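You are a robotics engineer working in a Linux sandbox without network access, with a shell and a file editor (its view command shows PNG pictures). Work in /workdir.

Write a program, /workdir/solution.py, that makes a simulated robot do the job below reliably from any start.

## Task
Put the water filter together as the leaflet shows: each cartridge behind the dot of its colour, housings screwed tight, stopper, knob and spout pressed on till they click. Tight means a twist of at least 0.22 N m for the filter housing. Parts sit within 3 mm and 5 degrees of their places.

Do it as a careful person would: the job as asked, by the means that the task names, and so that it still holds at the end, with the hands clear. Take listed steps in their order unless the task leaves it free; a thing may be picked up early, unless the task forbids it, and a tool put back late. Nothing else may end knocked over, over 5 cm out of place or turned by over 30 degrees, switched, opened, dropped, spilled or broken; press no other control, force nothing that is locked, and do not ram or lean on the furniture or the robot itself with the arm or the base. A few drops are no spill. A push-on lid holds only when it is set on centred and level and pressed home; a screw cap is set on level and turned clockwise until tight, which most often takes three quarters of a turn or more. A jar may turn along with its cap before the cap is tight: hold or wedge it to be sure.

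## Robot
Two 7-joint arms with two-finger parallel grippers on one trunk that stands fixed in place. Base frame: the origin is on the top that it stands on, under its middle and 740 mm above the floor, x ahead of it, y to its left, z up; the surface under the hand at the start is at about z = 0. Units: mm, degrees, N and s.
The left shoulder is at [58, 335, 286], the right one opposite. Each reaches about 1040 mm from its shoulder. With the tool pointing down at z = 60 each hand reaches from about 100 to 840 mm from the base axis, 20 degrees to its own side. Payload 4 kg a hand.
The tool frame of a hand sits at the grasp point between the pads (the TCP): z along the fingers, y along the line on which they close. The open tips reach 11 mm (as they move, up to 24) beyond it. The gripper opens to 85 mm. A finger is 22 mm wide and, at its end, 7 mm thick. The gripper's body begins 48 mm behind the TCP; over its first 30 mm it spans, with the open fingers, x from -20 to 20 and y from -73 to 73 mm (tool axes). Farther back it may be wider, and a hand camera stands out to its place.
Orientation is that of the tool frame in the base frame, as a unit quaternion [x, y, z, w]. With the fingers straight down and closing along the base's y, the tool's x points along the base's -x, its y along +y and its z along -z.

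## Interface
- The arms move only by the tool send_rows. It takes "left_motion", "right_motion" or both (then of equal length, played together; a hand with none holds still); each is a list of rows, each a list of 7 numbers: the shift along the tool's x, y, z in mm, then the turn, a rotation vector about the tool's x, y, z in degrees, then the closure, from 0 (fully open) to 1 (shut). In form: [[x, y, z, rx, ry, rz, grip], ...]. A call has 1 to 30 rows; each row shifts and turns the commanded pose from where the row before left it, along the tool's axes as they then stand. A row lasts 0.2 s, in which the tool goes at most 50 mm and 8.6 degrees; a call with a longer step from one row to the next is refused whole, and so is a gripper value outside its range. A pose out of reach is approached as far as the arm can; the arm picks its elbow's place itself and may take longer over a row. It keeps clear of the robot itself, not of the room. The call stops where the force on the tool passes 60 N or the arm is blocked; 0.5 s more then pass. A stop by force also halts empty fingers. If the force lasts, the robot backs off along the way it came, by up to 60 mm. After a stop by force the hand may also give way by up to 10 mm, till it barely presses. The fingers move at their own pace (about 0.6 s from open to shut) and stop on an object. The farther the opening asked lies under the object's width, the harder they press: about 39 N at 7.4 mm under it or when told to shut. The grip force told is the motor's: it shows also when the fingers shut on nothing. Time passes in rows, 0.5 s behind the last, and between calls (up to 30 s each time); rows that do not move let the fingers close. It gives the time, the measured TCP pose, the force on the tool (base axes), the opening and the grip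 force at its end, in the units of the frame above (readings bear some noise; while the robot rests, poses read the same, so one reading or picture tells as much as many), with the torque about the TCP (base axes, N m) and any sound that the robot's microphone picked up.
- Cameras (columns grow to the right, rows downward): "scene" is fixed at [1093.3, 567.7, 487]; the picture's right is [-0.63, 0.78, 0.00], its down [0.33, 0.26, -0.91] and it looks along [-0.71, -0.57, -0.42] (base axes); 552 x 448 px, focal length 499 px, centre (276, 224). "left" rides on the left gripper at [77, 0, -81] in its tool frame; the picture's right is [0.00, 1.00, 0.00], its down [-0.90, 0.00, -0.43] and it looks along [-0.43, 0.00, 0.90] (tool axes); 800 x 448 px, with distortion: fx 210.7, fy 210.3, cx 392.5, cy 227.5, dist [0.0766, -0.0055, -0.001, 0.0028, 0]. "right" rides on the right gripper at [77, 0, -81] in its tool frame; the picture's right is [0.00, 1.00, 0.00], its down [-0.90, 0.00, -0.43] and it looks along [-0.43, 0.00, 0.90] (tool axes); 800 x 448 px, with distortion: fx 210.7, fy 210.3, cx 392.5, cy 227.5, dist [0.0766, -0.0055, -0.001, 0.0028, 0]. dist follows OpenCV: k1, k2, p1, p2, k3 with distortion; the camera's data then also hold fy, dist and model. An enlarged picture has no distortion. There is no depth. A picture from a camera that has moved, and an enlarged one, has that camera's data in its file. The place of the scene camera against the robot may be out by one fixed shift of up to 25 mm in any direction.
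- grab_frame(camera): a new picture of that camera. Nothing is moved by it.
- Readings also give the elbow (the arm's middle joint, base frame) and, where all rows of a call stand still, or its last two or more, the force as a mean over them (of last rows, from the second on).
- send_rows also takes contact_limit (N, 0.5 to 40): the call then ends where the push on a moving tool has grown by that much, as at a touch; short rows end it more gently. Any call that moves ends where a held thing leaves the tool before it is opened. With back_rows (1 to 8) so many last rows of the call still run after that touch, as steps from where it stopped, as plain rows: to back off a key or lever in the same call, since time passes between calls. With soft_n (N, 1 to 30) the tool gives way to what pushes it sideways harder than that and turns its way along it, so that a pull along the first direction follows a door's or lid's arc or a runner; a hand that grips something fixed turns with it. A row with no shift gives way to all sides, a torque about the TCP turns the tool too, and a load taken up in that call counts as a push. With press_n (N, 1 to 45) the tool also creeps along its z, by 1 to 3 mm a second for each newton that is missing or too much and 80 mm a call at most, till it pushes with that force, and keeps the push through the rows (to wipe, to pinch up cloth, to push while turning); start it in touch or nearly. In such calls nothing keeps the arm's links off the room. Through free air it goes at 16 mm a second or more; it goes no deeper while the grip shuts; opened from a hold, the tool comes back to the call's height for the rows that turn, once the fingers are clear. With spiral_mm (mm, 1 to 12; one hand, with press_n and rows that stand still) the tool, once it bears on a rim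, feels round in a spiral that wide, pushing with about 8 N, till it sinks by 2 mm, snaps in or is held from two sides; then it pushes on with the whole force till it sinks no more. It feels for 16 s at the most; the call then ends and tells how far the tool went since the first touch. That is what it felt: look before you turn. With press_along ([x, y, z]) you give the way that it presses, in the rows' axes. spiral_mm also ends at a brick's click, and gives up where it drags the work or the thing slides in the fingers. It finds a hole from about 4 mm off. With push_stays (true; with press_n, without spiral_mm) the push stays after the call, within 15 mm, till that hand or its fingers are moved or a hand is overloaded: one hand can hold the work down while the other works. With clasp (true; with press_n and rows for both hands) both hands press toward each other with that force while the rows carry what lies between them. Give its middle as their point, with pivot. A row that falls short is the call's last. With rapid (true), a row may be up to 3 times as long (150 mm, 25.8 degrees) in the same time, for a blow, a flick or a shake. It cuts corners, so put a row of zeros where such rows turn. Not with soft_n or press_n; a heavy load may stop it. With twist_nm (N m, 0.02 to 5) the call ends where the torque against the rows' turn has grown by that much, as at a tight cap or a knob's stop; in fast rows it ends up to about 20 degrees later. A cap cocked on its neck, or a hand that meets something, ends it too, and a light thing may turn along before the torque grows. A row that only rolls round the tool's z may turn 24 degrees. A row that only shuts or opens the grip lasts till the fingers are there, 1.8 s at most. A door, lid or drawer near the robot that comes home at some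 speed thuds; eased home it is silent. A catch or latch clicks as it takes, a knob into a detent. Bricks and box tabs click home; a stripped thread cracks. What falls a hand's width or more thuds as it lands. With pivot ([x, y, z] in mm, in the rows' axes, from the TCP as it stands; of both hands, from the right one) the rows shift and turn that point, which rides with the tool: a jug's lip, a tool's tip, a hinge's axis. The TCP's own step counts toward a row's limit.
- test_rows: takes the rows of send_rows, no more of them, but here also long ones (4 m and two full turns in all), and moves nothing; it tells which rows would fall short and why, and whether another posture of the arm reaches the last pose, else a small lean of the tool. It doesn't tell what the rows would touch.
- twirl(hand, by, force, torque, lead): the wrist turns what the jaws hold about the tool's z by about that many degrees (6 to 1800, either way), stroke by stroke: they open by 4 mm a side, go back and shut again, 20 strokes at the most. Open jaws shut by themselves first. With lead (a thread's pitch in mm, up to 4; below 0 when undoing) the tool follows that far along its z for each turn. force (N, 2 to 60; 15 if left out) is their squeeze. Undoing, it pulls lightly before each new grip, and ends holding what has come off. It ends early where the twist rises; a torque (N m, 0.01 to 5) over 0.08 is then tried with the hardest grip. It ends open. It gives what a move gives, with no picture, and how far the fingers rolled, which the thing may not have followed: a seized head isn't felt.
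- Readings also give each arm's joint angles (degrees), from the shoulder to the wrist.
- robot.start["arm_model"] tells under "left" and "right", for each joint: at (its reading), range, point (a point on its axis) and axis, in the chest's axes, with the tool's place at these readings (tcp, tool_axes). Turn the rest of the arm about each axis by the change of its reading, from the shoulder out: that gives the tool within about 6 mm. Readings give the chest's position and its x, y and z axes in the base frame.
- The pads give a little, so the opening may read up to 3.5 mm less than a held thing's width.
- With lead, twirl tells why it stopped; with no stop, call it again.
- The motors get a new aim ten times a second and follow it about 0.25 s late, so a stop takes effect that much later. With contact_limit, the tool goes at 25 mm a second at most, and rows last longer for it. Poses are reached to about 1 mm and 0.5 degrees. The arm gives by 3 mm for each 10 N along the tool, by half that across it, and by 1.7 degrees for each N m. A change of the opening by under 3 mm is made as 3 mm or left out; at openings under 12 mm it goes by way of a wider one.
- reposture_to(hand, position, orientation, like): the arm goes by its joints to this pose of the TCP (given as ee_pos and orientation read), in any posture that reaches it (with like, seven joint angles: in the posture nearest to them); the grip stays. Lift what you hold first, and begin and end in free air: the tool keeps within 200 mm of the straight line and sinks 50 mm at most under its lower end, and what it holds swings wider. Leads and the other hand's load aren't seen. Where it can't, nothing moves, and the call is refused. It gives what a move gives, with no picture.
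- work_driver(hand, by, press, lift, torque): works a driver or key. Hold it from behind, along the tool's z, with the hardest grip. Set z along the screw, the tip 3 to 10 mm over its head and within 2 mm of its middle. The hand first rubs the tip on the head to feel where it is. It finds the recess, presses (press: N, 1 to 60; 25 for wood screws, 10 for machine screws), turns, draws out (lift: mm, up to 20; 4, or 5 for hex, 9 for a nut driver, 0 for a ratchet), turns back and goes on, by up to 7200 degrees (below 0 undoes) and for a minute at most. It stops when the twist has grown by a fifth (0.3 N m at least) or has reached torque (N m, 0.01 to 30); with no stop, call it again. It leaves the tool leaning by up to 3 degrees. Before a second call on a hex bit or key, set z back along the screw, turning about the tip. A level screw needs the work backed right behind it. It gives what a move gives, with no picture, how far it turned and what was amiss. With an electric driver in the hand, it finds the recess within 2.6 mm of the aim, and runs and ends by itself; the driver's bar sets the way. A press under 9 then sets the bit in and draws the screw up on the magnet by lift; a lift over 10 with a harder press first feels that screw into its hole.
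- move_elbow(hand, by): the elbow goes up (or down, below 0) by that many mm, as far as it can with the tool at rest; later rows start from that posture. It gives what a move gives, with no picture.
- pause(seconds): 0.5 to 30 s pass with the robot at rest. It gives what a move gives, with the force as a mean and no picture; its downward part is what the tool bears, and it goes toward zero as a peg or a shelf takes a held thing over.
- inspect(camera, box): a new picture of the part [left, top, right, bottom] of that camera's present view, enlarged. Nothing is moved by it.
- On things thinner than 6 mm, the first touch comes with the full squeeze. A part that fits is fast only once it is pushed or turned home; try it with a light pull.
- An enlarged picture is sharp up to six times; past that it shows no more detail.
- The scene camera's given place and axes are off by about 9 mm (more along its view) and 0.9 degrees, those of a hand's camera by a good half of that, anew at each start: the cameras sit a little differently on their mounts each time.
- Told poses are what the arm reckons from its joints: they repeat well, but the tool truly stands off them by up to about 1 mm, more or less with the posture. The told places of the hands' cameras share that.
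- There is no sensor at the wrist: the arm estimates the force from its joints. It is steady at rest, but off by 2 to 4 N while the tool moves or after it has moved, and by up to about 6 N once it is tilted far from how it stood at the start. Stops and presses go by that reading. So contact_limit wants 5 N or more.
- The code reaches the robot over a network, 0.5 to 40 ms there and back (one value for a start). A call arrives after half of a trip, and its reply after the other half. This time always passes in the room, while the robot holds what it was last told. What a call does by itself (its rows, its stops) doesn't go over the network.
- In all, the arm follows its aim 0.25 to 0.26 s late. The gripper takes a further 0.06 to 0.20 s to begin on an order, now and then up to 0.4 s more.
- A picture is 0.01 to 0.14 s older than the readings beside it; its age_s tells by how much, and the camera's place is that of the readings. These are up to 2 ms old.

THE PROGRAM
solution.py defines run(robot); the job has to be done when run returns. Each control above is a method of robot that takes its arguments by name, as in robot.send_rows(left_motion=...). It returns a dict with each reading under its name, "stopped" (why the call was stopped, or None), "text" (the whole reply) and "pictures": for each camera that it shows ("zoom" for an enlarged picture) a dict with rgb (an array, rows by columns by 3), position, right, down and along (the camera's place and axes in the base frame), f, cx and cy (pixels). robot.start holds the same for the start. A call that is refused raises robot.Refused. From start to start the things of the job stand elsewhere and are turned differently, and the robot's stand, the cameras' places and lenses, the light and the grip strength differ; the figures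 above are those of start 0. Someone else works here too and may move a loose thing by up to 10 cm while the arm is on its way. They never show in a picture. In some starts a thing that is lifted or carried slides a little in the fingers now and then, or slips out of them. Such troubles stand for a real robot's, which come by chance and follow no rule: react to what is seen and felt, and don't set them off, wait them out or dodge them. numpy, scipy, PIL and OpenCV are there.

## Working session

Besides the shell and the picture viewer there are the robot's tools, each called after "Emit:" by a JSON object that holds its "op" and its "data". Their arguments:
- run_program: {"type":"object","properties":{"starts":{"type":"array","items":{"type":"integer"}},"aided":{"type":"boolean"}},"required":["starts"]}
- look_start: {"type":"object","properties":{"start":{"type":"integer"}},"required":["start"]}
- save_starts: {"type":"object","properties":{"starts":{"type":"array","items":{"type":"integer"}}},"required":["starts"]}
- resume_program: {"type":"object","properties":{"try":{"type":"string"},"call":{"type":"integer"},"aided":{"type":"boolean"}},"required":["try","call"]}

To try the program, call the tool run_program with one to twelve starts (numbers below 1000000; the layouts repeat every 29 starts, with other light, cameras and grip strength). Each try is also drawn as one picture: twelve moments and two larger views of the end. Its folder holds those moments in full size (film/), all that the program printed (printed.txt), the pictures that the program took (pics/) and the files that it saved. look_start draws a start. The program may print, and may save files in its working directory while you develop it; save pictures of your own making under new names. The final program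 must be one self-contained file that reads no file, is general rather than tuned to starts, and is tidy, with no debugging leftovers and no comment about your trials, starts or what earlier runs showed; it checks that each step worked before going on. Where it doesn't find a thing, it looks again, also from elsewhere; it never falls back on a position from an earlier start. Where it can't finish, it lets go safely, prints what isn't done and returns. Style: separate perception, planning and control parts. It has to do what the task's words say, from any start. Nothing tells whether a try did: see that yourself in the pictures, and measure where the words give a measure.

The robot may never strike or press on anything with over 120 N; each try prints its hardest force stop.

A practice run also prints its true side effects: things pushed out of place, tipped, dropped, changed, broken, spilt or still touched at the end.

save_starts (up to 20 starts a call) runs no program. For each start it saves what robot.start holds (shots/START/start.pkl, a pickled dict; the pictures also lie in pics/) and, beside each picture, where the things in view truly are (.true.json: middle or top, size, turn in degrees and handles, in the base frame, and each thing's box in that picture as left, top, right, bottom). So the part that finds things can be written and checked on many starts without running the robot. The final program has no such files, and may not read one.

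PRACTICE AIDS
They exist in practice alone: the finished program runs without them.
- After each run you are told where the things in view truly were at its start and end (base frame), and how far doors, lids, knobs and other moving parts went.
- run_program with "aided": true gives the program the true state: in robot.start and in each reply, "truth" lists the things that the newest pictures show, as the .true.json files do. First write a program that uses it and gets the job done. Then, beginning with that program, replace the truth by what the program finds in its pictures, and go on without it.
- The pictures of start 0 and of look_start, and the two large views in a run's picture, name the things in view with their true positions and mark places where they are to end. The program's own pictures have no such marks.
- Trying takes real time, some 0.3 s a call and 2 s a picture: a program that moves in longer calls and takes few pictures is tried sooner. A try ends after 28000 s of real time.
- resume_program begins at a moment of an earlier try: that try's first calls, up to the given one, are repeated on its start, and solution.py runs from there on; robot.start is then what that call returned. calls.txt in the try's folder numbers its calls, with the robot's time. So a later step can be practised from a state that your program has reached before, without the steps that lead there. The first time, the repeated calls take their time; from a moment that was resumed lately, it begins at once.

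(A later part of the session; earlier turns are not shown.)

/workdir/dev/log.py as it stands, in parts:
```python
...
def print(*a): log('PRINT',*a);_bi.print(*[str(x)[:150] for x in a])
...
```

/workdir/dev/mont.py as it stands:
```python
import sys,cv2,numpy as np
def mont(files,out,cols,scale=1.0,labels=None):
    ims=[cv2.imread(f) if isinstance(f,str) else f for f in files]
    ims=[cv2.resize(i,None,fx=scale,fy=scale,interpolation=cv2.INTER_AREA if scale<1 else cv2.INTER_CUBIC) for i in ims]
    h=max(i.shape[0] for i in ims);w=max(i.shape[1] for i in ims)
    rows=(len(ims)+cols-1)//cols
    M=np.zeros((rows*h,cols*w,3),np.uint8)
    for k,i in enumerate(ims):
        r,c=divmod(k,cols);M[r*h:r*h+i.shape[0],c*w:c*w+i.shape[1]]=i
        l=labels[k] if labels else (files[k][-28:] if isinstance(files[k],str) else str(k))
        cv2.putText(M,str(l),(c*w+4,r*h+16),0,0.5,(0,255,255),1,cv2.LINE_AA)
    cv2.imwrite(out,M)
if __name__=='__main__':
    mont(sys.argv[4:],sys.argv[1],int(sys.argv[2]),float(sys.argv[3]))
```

Emit:
{"op": "run_program", "data": {"starts": [232,233,234,235,236]}}

```text
start 232: the program ran to its end; ended at 1064 s after 560 calls; force stops 0; side effects: none; picture: runs/054_start232/film.png
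truly, at the start (base frame, mm): sealing ring middle [753.0, 117.0, 19.0], turned -175.0 degrees; white cartridge middle [722.0, -59.0, 44.0], turned -173.0 degrees; sealing ring middle [676.0, 110.0, 19.0], turned -175.0 degrees; black cartridge middle [598.0, -168.0, 44.0], turned 3.0 degrees; sealing ring middle [598.0, 102.0, 19.0], turned -175.0 degrees; orange cartridge middle [831.0, -52.0, 44.0], turned 169.0 degrees; filter housing middle [281.0, 85.0, 62.0], turned -175.0 degrees; filter housing middle [278.0, -100.0, 62.0], turned 168.0 degrees; filter housing middle [136.0, 45.0, 27.0], turned -14.0 degrees; filter spout middle [404.0, 158.0, 73.0], turned -165.0 degrees; drain stopper middle [489.0, 180.0, 25.0], turned -165.0 degrees; tap knob middle [463.0, 73.0, 11.0], turned -66.0 degrees; filter leaflet middle [473.0, -309.0, 133.0], turned -180.0 degrees; small block middle [455.0, 171.0, 11.0], turned -165.0 degrees; ribbed board middle [676.0, 110.0, 9.0], turned -175.0 degrees
truly, at the end (base frame, mm): sealing ring middle [436.0, -50.0, 32.0], turned 174.0 degrees; white cartridge middle [615.0, -50.0, 88.0], turned -86.0 degrees; sealing ring middle [526.0, -50.0, 32.0], turned 176.0 degrees; black cartridge middle [525.0, -50.0, 88.0], turned 5.0 degrees; sealing ring middle [615.0, -51.0, 32.0], turned 166.0 degrees; orange cartridge middle [435.0, -50.0, 88.0], turned 50.0 degrees; filter housing middle [525.0, -50.0, 96.0], turned 155.0 degrees; filter housing middle [615.0, -50.0, 96.0], turned 148.0 degrees; filter housing middle [435.0, -50.0, 96.0], turned -64.0 degrees; filter spout middle [348.0, -63.0, 81.0], turned -180.0 degrees; drain stopper middle [570.0, 8.0, 34.0], turned 177.0 degrees; tap knob middle [365.0, 1.0,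 41.0], turned -67.0 degrees
white cartridge: the white cartridge slipped out of the fingers
housing behind the orange dot: the housing is a little off where it was
housing behind the orange dot: the housing slipped out of the fingers
The filter is put together.

start 233: the program ran to its end; ended at 807 s after 426 calls; force stops 0; side effects: none; picture: runs/054_start233/film.png
truly, at the start (base frame, mm): sealing ring middle [762.0, 108.0, 19.0], turned -175.0 degrees; white cartridge middle [714.0, -39.0, 44.0], turned -172.0 degrees; sealing ring middle [684.0, 102.0, 19.0], turned -175.0 degrees; black cartridge middle [735.0, -112.0, 44.0], turned 8.0 degrees; sealing ring middle [606.0, 96.0, 19.0], turned -175.0 degrees; orange cartridge middle [934.0, 83.0, 44.0], turned -131.0 degrees; filter housing middle [278.0, 10.0, 62.0], turned 164.0 degrees; filter housing middle [274.0, -84.0, 62.0], turned 175.0 degrees; filter housing middle [155.0, -1.0, 62.0], turned -148.0 degrees; filter spout middle [254.0, 117.0, 73.0], turned 173.0 degrees; drain stopper middle [341.0, 106.0, 25.0], turned 173.0 degrees; tap knob middle [499.0, 90.0, 11.0], turned 54.0 degrees; filter leaflet middle [451.0, -265.0, 133.0], turned -170.0 degrees; small block middle [306.0, 111.0, 11.0], turned 173.0 degrees
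truly, at the end (base frame, mm): sealing ring middle [434.0, -50.0, 32.0], turned 153.0 degrees; white cartridge middle [615.0, -51.0, 88.0], turned -173.0 degrees; sealing ring middle [525.0, -50.0, 32.0], turned 168.0 degrees; black cartridge middle [526.0, -50.0, 88.0], turned -8.0 degrees; sealing ring middle [615.0, -51.0, 32.0], turned 165.0 degrees; orange cartridge middle [435.0, -50.0, 88.0], turned 125.0 degrees; filter housing middle [615.0, -50.0, 96.0], turned 131.0 degrees; filter housing middle [525.0, -50.0, 96.0], turned 140.0 degrees; filter housing middle [435.0, -50.0, 96.0], turned 161.0 degrees; filter spout middle [348.0, -64.0, 81.0], turned -179.0 degrees; drain stopper middle [570.0, 8.0, 34.0], turned 143.0 degrees; tap knob middle [365.0, 1.0, 41.0], turned 54.0 degrees
The filter is put together.

start 234: the program ran to its end; ended at 920 s after 464 calls; force stops 0; side effects: none; picture: runs/054_start234/film.png
truly, at the start (base frame, mm): sealing ring middle [731.0, 142.0, 19.0], turned 160.0 degrees; white cartridge middle [737.0, 19.0, 44.0], turned 142.0 degrees; sealing ring middle [658.0, 169.0, 19.0], turned 160.0 degrees; black cartridge middle [740.0, -94.0, 44.0], turned -162.0 degrees; sealing ring middle [584.0, 196.0, 19.0], turned 160.0 degrees; orange cartridge middle [893.0, -47.0, 44.0], turned 1.0 degrees; filter housing middle [256.0, 45.0, 62.0], turned 177.0 degrees; filter housing middle [265.0, -92.0, 62.0], turned -167.0 degrees; filter housing middle [139.0, -56.0, 27.0], turned -78.0 degrees; filter spout middle [352.0, 163.0, 73.0], turned -142.0 degrees; drain stopper middle [420.0, 217.0, 25.0], turned -142.0 degrees; tap knob middle [495.0, 133.0, 11.0], turned 170.0 degrees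; filter leaflet middle [448.0, -263.0, 133.0], turned -179.0 degrees; small block middle [393.0, 196.0, 11.0], turned -142.0 degrees; ribbed board middle [658.0, 169.0, 9.0], turned 160.0 degrees
truly, at the end (base frame, mm): sealing ring middle [435.0, -50.0, 32.0], turned 139.0 degrees; white cartridge middle [614.0, -50.0, 88.0], turned 118.0 degrees; sealing ring middle [615.0, -51.0, 32.0], turned 157.0 degrees; black cartridge middle [525.0, -50.0, 88.0], turned 167.0 degrees; sealing ring middle [524.0, -50.0, 32.0], turned 129.0 degrees; orange cartridge middle [435.0, -50.0, 88.0], turned -89.0 degrees; filter housing middle [525.0, -50.0, 96.0], turned -142.0 degrees; filter housing middle [615.0, -50.0, 96.0], turned -22.0 degrees; filter housing middle [435.0, -50.0, 96.0], turned 58.0 degrees; filter spout middle [348.0, -63.0, 81.0], turned 180.0 degrees; drain stopper middle [570.0, 8.0, 34.0], turned -172.0 degrees; tap knob middle [365.0, 1.0, 41.0], turned 171.0 degrees
The filter is put together.

start 235: the program ran to its end; ended at 976 s after 490 calls; force stops 0; side effects: none; picture: runs/054_start235/film.png
truly, at the start (base frame, mm): sealing ring middle [428.0, 420.0, 19.0], turned -118.0 degrees; white cartridge middle [530.0, 323.0, 44.0], turned 69.0 degrees; sealing ring middle [391.0, 351.0, 19.0], turned -118.0 degrees; black cartridge middle [589.0, 262.0, 44.0], turned 54.0 degrees; sealing ring middle [355.0, 283.0, 19.0], turned -118.0 degrees; orange cartridge middle [578.0, 429.0, 44.0], turned 126.0 degrees; filter housing middle [113.0, -24.0, 62.0], turned -133.0 degrees; filter housing middle [229.0, -60.0, 62.0], turned -130.0 degrees; filter housing middle [116.0, -172.0, 27.0], turned -98.0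 degrees; filter spout middle [124.0, 112.0, 73.0], turned -168.0 degrees; drain stopper middle [209.0, 130.0, 25.0], turned -168.0 degrees; tap knob middle [285.0, 200.0, 11.0], turned -136.0 degrees; filter leaflet middle [437.0, -132.0, 133.0], turned -129.0 degrees; small block middle [174.0, 123.0, 11.0], turned -168.0 degrees; ribbed board middle [391.0, 351.0, 9.0], turned -118.0 degrees
truly, at the end (base frame, mm): sealing ring middle [343.0, 60.0, 32.0], turned 166.0 degrees; white cartridge middle [471.0, 187.0, 88.0], turned 54.0 degrees; black cartridge middle [407.0, 123.0, 88.0], turned 39.0 degrees; orange cartridge middle [342.0, 60.0, 88.0], turned 51.0 degrees; filter housing middle [407.0, 124.0, 96.0], turned -78.0 degrees; filter housing middle [470.0, 187.0, 96.0], turned -43.0 degrees; filter housing middle [343.0, 60.0, 96.0], turned 104.0 degrees; filter spout middle [291.0, -11.0, 81.0], turned -135.0 degrees; drain stopper middle [397.0, 197.0, 34.0], turned -166.0 degrees; tap knob middle [257.0, 47.0, 41.0], turned -151.0 degrees
The filter is put together.

start 236: the program ran to its end; ended at 1071 s after 523 calls; force stops 0; side effects: none; picture: runs/054_start236/film.png
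truly, at the start (base frame, mm): sealing ring middle [764.0, 102.0, 19.0], turned 156.0 degrees; white cartridge middle [718.0, -43.0, 44.0], turned 176.0 degrees; sealing ring middle [693.0, 134.0, 19.0], turned 156.0 degrees; black cartridge middle [745.0, -129.0, 44.0], turned -174.0 degrees; sealing ring middle [621.0, 165.0, 19.0], turned 156.0 degrees; orange cartridge middle [844.0, -146.0, 44.0], turned -27.0 degrees; filter housing middle [238.0, 25.0, 27.0], turned -155.0 degrees; filter housing middle [240.0, -58.0, 27.0], turned 53.0 degrees; filter housing middle [73.0, -127.0, 27.0], turned 174.0 degrees; filter spout middle [323.0, 117.0, 73.0], turned 162.0 degrees; drain stopper middle [406.0, 90.0, 25.0], turned 162.0 degrees; tap knob middle [495.0, 91.0, 11.0], turned 8.0 degrees; filter leaflet middle [519.0, -301.0, 133.0], turned 179.0 degrees; small block middle [373.0, 101.0, 11.0], turned 162.0 degrees; ribbed board middle [693.0, 134.0, 9.0], turned 156.0 degrees
truly, at the end (base frame, mm): sealing ring middle [435.0, -50.0, 32.0], turned 127.0 degrees; white cartridge middle [615.0, -50.0, 88.0], turned 161.0 degrees; black cartridge middle [524.0, -50.0, 88.0], turned 171.0 degrees; orange cartridge middle [435.0, -51.0, 88.0], turned 3.0 degrees; filter housing middle [615.0, -50.0, 96.0], turned -77.0 degrees; filter housing middle [525.0, -50.0, 96.0], turned -51.0 degrees; filter housing middle [435.0, -50.0, 96.0], turned -49.0 degrees; filter spout middle [348.0, -63.0, 81.0], turned -179.0 degrees; drain stopper middle [570.0, 8.0, 34.0], turned 147.0 degrees; tap knob middle [365.0, 1.0, 41.0], turned 8.0 degrees
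The filter is put together.
```

```bash
cd /workdir && md5sum solution.py runs/054_start236/solution.py && ls runs | tail -3
```

```text
373e67f452bad45ae0ad0219415db61c  solution.py
373e67f452bad45ae0ad0219415db61c  runs/054_start236/solution.py
054_start234
054_start235
054_start236
```

Emit:
{"op": "run_program", "data": {"starts": [237,238,239,240,241]}}

```text
start 237: the program ran to its end; ended at 1050 s after 517 calls; force stops 0; side effects: none; picture: runs/055_start237/film.png
truly, at the start (base frame, mm): sealing ring middle [185.0, 353.0, 19.0], turned -91.0 degrees; white cartridge middle [279.0, 323.0, 44.0], turned -88.0 degrees; sealing ring middle [183.0, 275.0, 19.0], turned -91.0 degrees; black cartridge middle [355.0, 338.0, 44.0], turned 167.0 degrees; sealing ring middle [181.0, 197.0, 19.0], turned -91.0 degrees; orange cartridge middle [406.0, 394.0, 44.0], turned -10.0 degrees; filter housing middle [224.0, -179.0, 62.0], turned -67.0 degrees; filter housing middle [365.0, -139.0, 27.0], turned -128.0 degrees; filter housing middle [322.0, -291.0, 27.0], turned 97.0 degrees; filter spout middle [105.0, -72.0, 73.0], turned -113.0 degrees; drain stopper middle [139.0, 8.0, 25.0], turned -113.0 degrees; tap knob middle [221.0, 70.0, 11.0], turned 122.0 degrees; filter leaflet middle [545.0, -20.0, 133.0], turned -89.0 degrees; small block middle [126.0, -24.0, 11.0], turned -113.0 degrees
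truly, at the end (base frame, mm): sealing ring middle [350.0, 34.0, 32.0], turned -119.0 degrees; white cartridge middle [350.0, 215.0, 88.0], turned -103.0 degrees; black cartridge middle [350.0, 125.0, 88.0], turned 167.0 degrees; orange cartridge middle [350.0, 35.0, 88.0], turned -115.0 degrees; filter housing middle [350.0, 215.0, 96.0], turned -12.0 degrees; filter housing middle [350.0, 35.0, 96.0], turned 70.0 degrees; filter housing middle [350.0, 125.0, 96.0], turned 133.0 degrees; filter spout middle [363.0, -52.0, 81.0], turned -89.0 degrees; drain stopper middle [292.0, 170.0, 34.0], turned -143.0 degrees; tap knob middle [299.0, -35.0, 41.0], turned 76.0 degrees
spout: the spout was met by the fingers too early
The filter is put together.

start 238: the program ran to its end; ended at 887 s after 459 calls; force stops 0; side effects: none; picture: runs/055_start238/film.png
truly, at the start (base frame, mm): sealing ring middle [662.0, 182.0, 19.0], turned 161.0 degrees; white cartridge middle [726.0, 44.0, 44.0], turned 178.0 degrees; sealing ring middle [588.0, 208.0, 19.0], turned 161.0 degrees; black cartridge middle [742.0, -72.0, 44.0], turned -155.0 degrees; sealing ring middle [515.0, 234.0, 19.0], turned 161.0 degrees; orange cartridge middle [823.0, 53.0, 44.0], turned -161.0 degrees; filter housing middle [206.0, 32.0, 62.0], turned 153.0 degrees; filter housing middle [236.0, -80.0, 62.0], turned 167.0 degrees; filter housing middle [103.0, -29.0, 27.0], turned -98.0 degrees; filter spout middle [317.0, 182.0, 73.0], turned 157.0 degrees; drain stopper middle [397.0, 148.0, 25.0], turned 157.0 degrees; tap knob middle [361.0, 72.0, 11.0], turned 71.0 degrees; filter leaflet middle [443.0, -255.0, 133.0], turned -173.0 degrees; ribbed board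 middle [588.0, 208.0, 9.0], turned 161.0 degrees; small block middle [365.0, 162.0, 11.0], turned 157.0 degrees
truly, at the end (base frame, mm): sealing ring middle [614.0, -50.0, 32.0], turned 145.0 degrees; white cartridge middle [615.0, -51.0, 88.0], turned 163.0 degrees; sealing ring middle [524.0, -50.0, 32.0], turned 133.0 degrees; black cartridge middle [526.0, -50.0, 88.0], turned -169.0 degrees; sealing ring middle [435.0, -50.0, 32.0], turned 123.0 degrees; orange cartridge middle [434.0, -50.0, 88.0], turned 94.0 degrees; filter housing middle [525.0, -50.0, 96.0], turned 103.0 degrees; filter housing middle [615.0, -50.0, 96.0], turned 117.0 degrees; filter housing middle [435.0, -50.0, 96.0], turned -124.0 degrees; filter spout middle [348.0, -63.0, 81.0], turned 179.0 degrees; drain stopper middle [570.0, 8.0, 34.0], turned 127.0 degrees; tap knob middle [365.0, 1.0, 41.0], turned 71.0 degrees
The filter is put together.

start 239: the program ran to its end; ended at 814 s after 424 calls; force stops 0; side effects: none; picture: runs/055_start239/film.png
truly, at the start (base frame, mm): sealing ring middle [753.0, 165.0, 19.0], turned -161.0 degrees; white cartridge middle [758.0, 4.0, 44.0], turned -139.0 degrees; sealing ring middle [679.0, 139.0, 19.0], turned -161.0 degrees; black cartridge middle [723.0, -78.0, 44.0], turned -164.0 degrees; sealing ring middle [605.0, 114.0, 19.0], turned -161.0 degrees; orange cartridge middle [908.0, -33.0, 44.0], turned -109.0 degrees; filter housing middle [228.0, 115.0, 62.0], turned 165.0 degrees; filter housing middle [263.0, 25.0, 62.0], turned -161.0 degrees; filter housing middle [214.0, -72.0, 62.0], turned 179.0 degrees; filter spout middle [349.0, 196.0, 73.0], turned 162.0 degrees; drain stopper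 middle [431.0, 168.0, 25.0], turned 162.0 degrees; tap knob middle [474.0, 81.0, 11.0], turned 12.0 degrees; filter leaflet middle [483.0, -257.0, 133.0], turned 169.0 degrees; small block middle [398.0, 179.0, 11.0], turned 162.0 degrees; ribbed board middle [679.0, 139.0, 9.0], turned -161.0 degrees
truly, at the end (base frame, mm): sealing ring middle [436.0, -50.0, 32.0], turned 173.0 degrees; white cartridge middle [615.0, -51.0, 88.0], turned -137.0 degrees; sealing ring middle [526.0, -49.0, 32.0], turned 162.0 degrees; black cartridge middle [525.0, -51.0, 88.0], turned -179.0 degrees; sealing ring middle [615.0, -51.0, 32.0], turned -180.0 degrees; orange cartridge middle [435.0, -51.0, 88.0], turned -79.0 degrees; filter housing middle [435.0, -50.0, 96.0], turned 116.0 degrees; filter housing middle [615.0, -50.0, 96.0], turned 134.0 degrees; filter housing middle [525.0, -50.0, 96.0], turned 145.0 degrees; filter spout middle [348.0, -63.0, 81.0], turned -179.0 degrees; drain stopper middle [570.0, 8.0, 34.0], turned 132.0 degrees; tap knob middle [365.0, 1.0, 41.0], turned 12.0 degrees
The filter is put together.

start 240: the program ran to its end; ended at 900 s after 463 calls; force stops 0; side effects: none; picture: runs/055_start240/film.png
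truly, at the start (base frame, mm): sealing ring middle [709.0, 148.0, 19.0], turned 176.0 degrees; white cartridge middle [788.0, -49.0, 44.0], turned 177.0 degrees; sealing ring middle [632.0, 153.0, 19.0], turned 176.0 degrees; black cartridge middle [714.0, -59.0, 44.0], turned -171.0 degrees; sealing ring middle [554.0, 159.0, 19.0], turned 176.0 degrees; orange cartridge middle [733.0, -119.0, 44.0], turned 152.0 degrees; filter housing middle [274.0, 7.0, 62.0], turned 171.0 degrees; filter housing middle [292.0, -111.0, 62.0], turned -175.0 degrees; filter housing middle [147.0, -68.0, 27.0], turned -118.0 degrees; filter spout middle [318.0, 129.0, 73.0], turned 173.0 degrees; drain stopper middle [405.0, 117.0, 25.0], turned 173.0 degrees; tap knob middle [476.0, 63.0, 11.0], turned -175.0 degrees; filter leaflet middle [505.0, -287.0, 133.0], turned 173.0 degrees; small block middle [370.0, 122.0, 11.0], turned 173.0 degrees; ribbed board middle [632.0, 153.0, 9.0], turned 176.0 degrees
truly, at the end (base frame, mm): sealing ring middle [435.0, -50.0, 32.0], turned 165.0 degrees; white cartridge middle [616.0, -50.0, 88.0], turned 177.0 degrees; sealing ring middle [615.0, -49.0, 32.0], turned 180.0 degrees; black cartridge middle [525.0, -50.0, 88.0], turned 158.0 degrees; sealing ring middle [525.0, -51.0, 32.0], turned 162.0 degrees; orange cartridge middle [435.0, -50.0, 88.0], turned 76.0 degrees; filter housing middle [525.0, -50.0, 96.0], turned 137.0 degrees; filter housing middle [615.0, -50.0, 96.0], turned 166.0 degrees; filter housing middle [435.0, -50.0, 96.0], turned -35.0 degrees; filter spout middle [348.0, -63.0, 81.0], turned -180.0 degrees; drain stopper middle [570.0, 8.0, 34.0], turned 143.0 degrees; tap knob middle [365.0, 1.0, 41.0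], turned -176.0 degrees
The filter is put together.

start 241: the program ran to its end; ended at 897 s after 485 calls; force stops 0; side effects: none; picture: runs/055_start241/film.png
truly, at the start (base frame, mm): sealing ring middle [750.0, 129.0, 19.0], turned 178.0 degrees; white cartridge middle [703.0, 31.0, 44.0], turned 175.0 degrees; sealing ring middle [672.0, 133.0, 19.0], turned 178.0 degrees; black cartridge middle [779.0, -67.0, 44.0], turned 173.0 degrees; sealing ring middle [594.0, 136.0, 19.0], turned 178.0 degrees; orange cartridge middle [816.0, 21.0, 44.0], turned 158.0 degrees; filter housing middle [219.0, 97.0, 62.0], turned 174.0 degrees; filter housing middle [269.0, -42.0, 62.0], turned 163.0 degrees; filter housing middle [113.0, 40.0, 27.0], turned -103.0 degrees; filter spout middle [317.0, 98.0, 73.0], turned 177.0 degrees; drain stopper middle [404.0, 93.0, 25.0], turned 177.0 degrees; tap knob middle [488.0, 130.0, 11.0], turned -168.0 degrees; filter leaflet middle [420.0, -254.0, 133.0], turned 168.0 degrees; small block middle [369.0, 95.0, 11.0], turned 177.0 degrees; ribbed board middle [672.0, 133.0, 9.0], turned 178.0 degrees
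truly, at the end (base frame, mm): sealing ring middle [435.0, -49.0, 32.0], turned 150.0 degrees; white cartridge middle [615.0, -51.0, 88.0], turned 161.0 degrees; sealing ring middle [526.0, -51.0, 32.0], turned 165.0 degrees; black cartridge middle [525.0, -50.0, 88.0], turned 157.0 degrees; sealing ring middle [615.0, -50.0, 32.0], turned 165.0 degrees; orange cartridge middle [435.0, -51.0, 88.0], turned 68.0 degrees; filter housing middle [525.0, -50.0, 96.0], turned 126.0 degrees; filter housing middle [615.0, -50.0, 96.0], turned 128.0 degrees; filter housing middle [435.0, -50.0, 96.0], turned 12.0 degrees; filter spout middle [348.0, -63.0, 81.0], turned -180.0 degrees; drain stopper middle [570.0, 8.0, 34.0], turned 162.0 degrees; tap knob middle [365.0, 1.0, 41.0], turned -168.0 degrees
The filter is put together.
```

View /workdir/runs/055_start237/film.png

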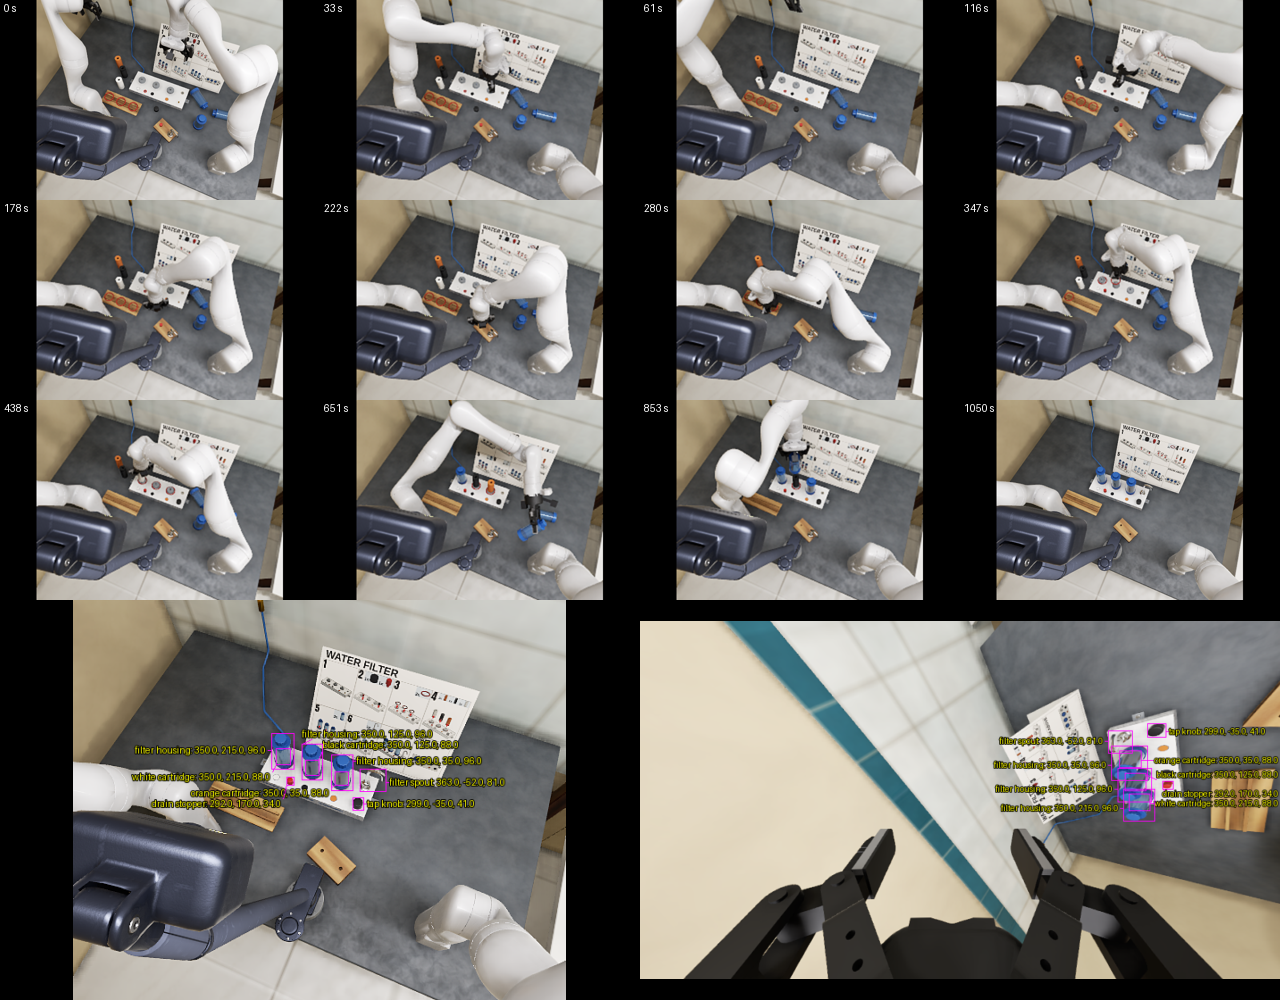

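```bash
cd /workdir && md5sum solution.py runs/055_start241/solution.py && for r in runs/054_start23* runs/055_start2*; do echo -n "$r twirls $(grep -c twirl $r/calls.txt); "; done; echo; python3 - <<'EOF'
import sys,glob,cv2,numpy as np
sys.path.insert(0,'dev')
from mont import mont
ims,labels=[],[]
for r in ('054_start235','054_start236','055_start237'):
    calls=[l.split() for l in open(f'runs/{r}/calls.txt')]
    fs=sorted(glob.glob(f'runs/{r}/pics/*.png'),key=lambda f:int(f.split('/')[-1].split('_')[0]))
    fs=[f for f in fs if not f.split('/')[-1].startswith('000')]
    pic_calls=[i for i,c in enumerate(calls) if c[-1] in('inspect','grab_frame')]
    tw=[i for i,c in enumerate(calls) if c[-1]=='twirl']
    print(r,len(fs),len(pic_calls),tw)
    for t in tw[:3]:
        k=next(j for j,i in enumerate(pic_calls) if i>t)
        im=cv2.imread(fs[k]);s=min(420/im.shape[1],320/im.shape[0]);ims.append(cv2.resize(im,None,fx=s,fy=s));labels.append(r[-3:]+' '+fs[k].split('/')[-1])
mont(ims,'dev/o/m.png',3,1.0,labels)
EOF
```

```text
373e67f452bad45ae0ad0219415db61c  solution.py
373e67f452bad45ae0ad0219415db61c  runs/055_start241/solution.py
runs/054_start232 twirls 3; runs/054_start233 twirls 3; runs/054_start234 twirls 3; runs/054_start235 twirls 3; runs/054_start236 twirls 3; runs/055_start237 twirls 3; runs/055_start238 twirls 3; runs/055_start239 twirls 3; runs/055_start240 twirls 3; runs/055_start241 twirls 3; 
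054_start235 96 96 [338, 366, 453]
054_start236 99 99 [365, 423, 488]
055_start237 102 102 [342, 399, 456]
```

View /workdir/dev/o/m.png

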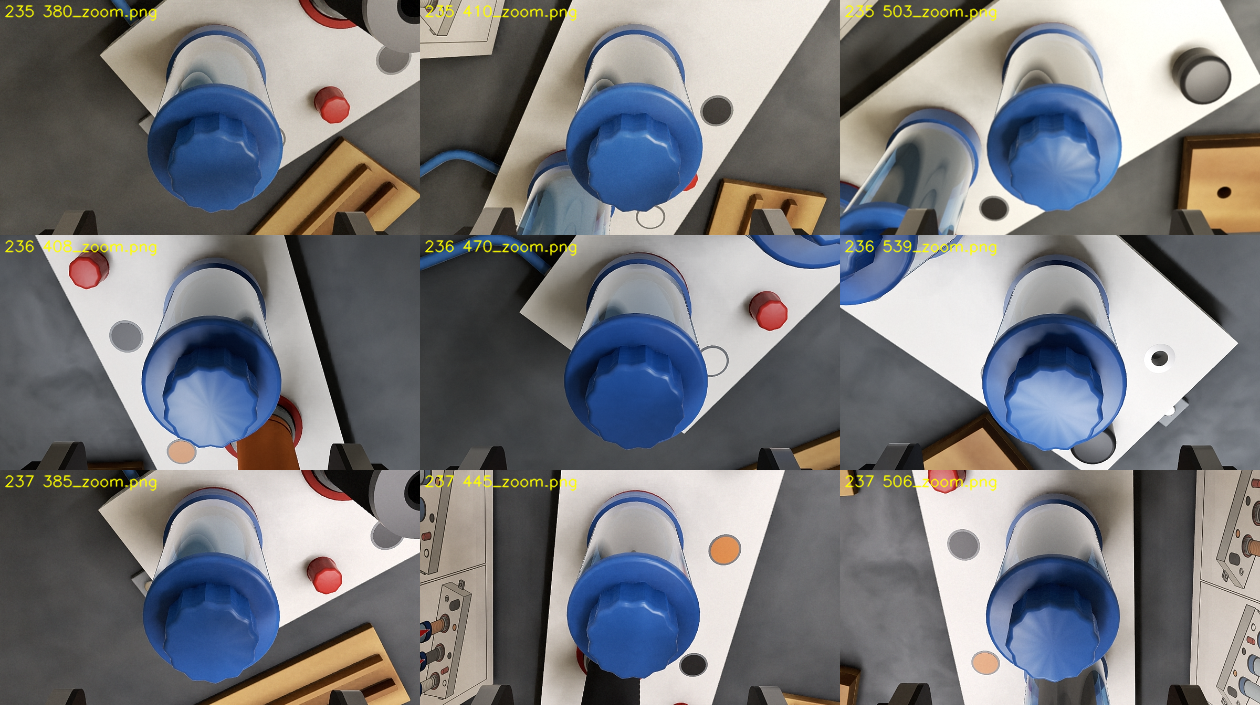

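```bash
cd /workdir && python3 - <<'EOF'
import sys,glob,cv2,numpy as np
sys.path.insert(0,'dev')
from mont import mont
ims,labels=[],[]
for r in ('054_start235','054_start236','055_start237'):
    calls=[l.split() for l in open(f'runs/{r}/calls.txt')]
    fs=sorted(glob.glob(f'runs/{r}/pics/*.png'),key=lambda f:int(f.split('/')[-1].split('_')[0]))
    fs=[f for f in fs if not f.split('/')[-1].startswith('000')]
    pc=[i for i,c in enumerate(calls) if c[-1] in('inspect','grab_frame')]
    t=next(i for i,c in enumerate(calls) if c[-1]=='twirl')
    a=[j for j,i in enumerate(pc) if i<t and calls[i][-1]=='grab_frame' and all(calls[i+k][-1]=='inspect' for k in (1,2,3))][-1]
    for k in (1,2,3):
        im=cv2.imread(fs[a+k]);s=min(420/im.shape[1],320/im.shape[0]);ims.append(cv2.resize(im,None,fx=s,fy=s));labels.append(r[-3:]+' '+fs[a+k].split('/')[-1])
mont(ims,'dev/o/m.png',3,1.0,labels)
EOF
md5sum solution.py
```

```text
373e67f452bad45ae0ad0219415db61c  solution.py
```

View /workdir/dev/o/m.png

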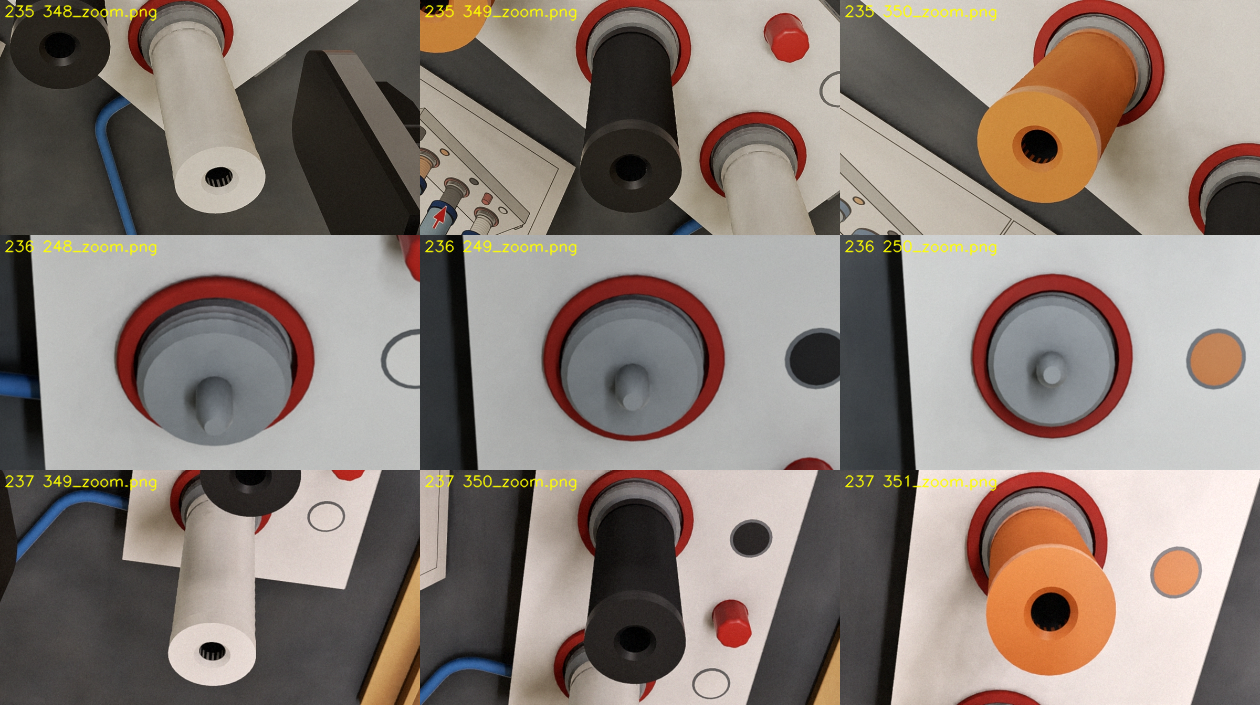

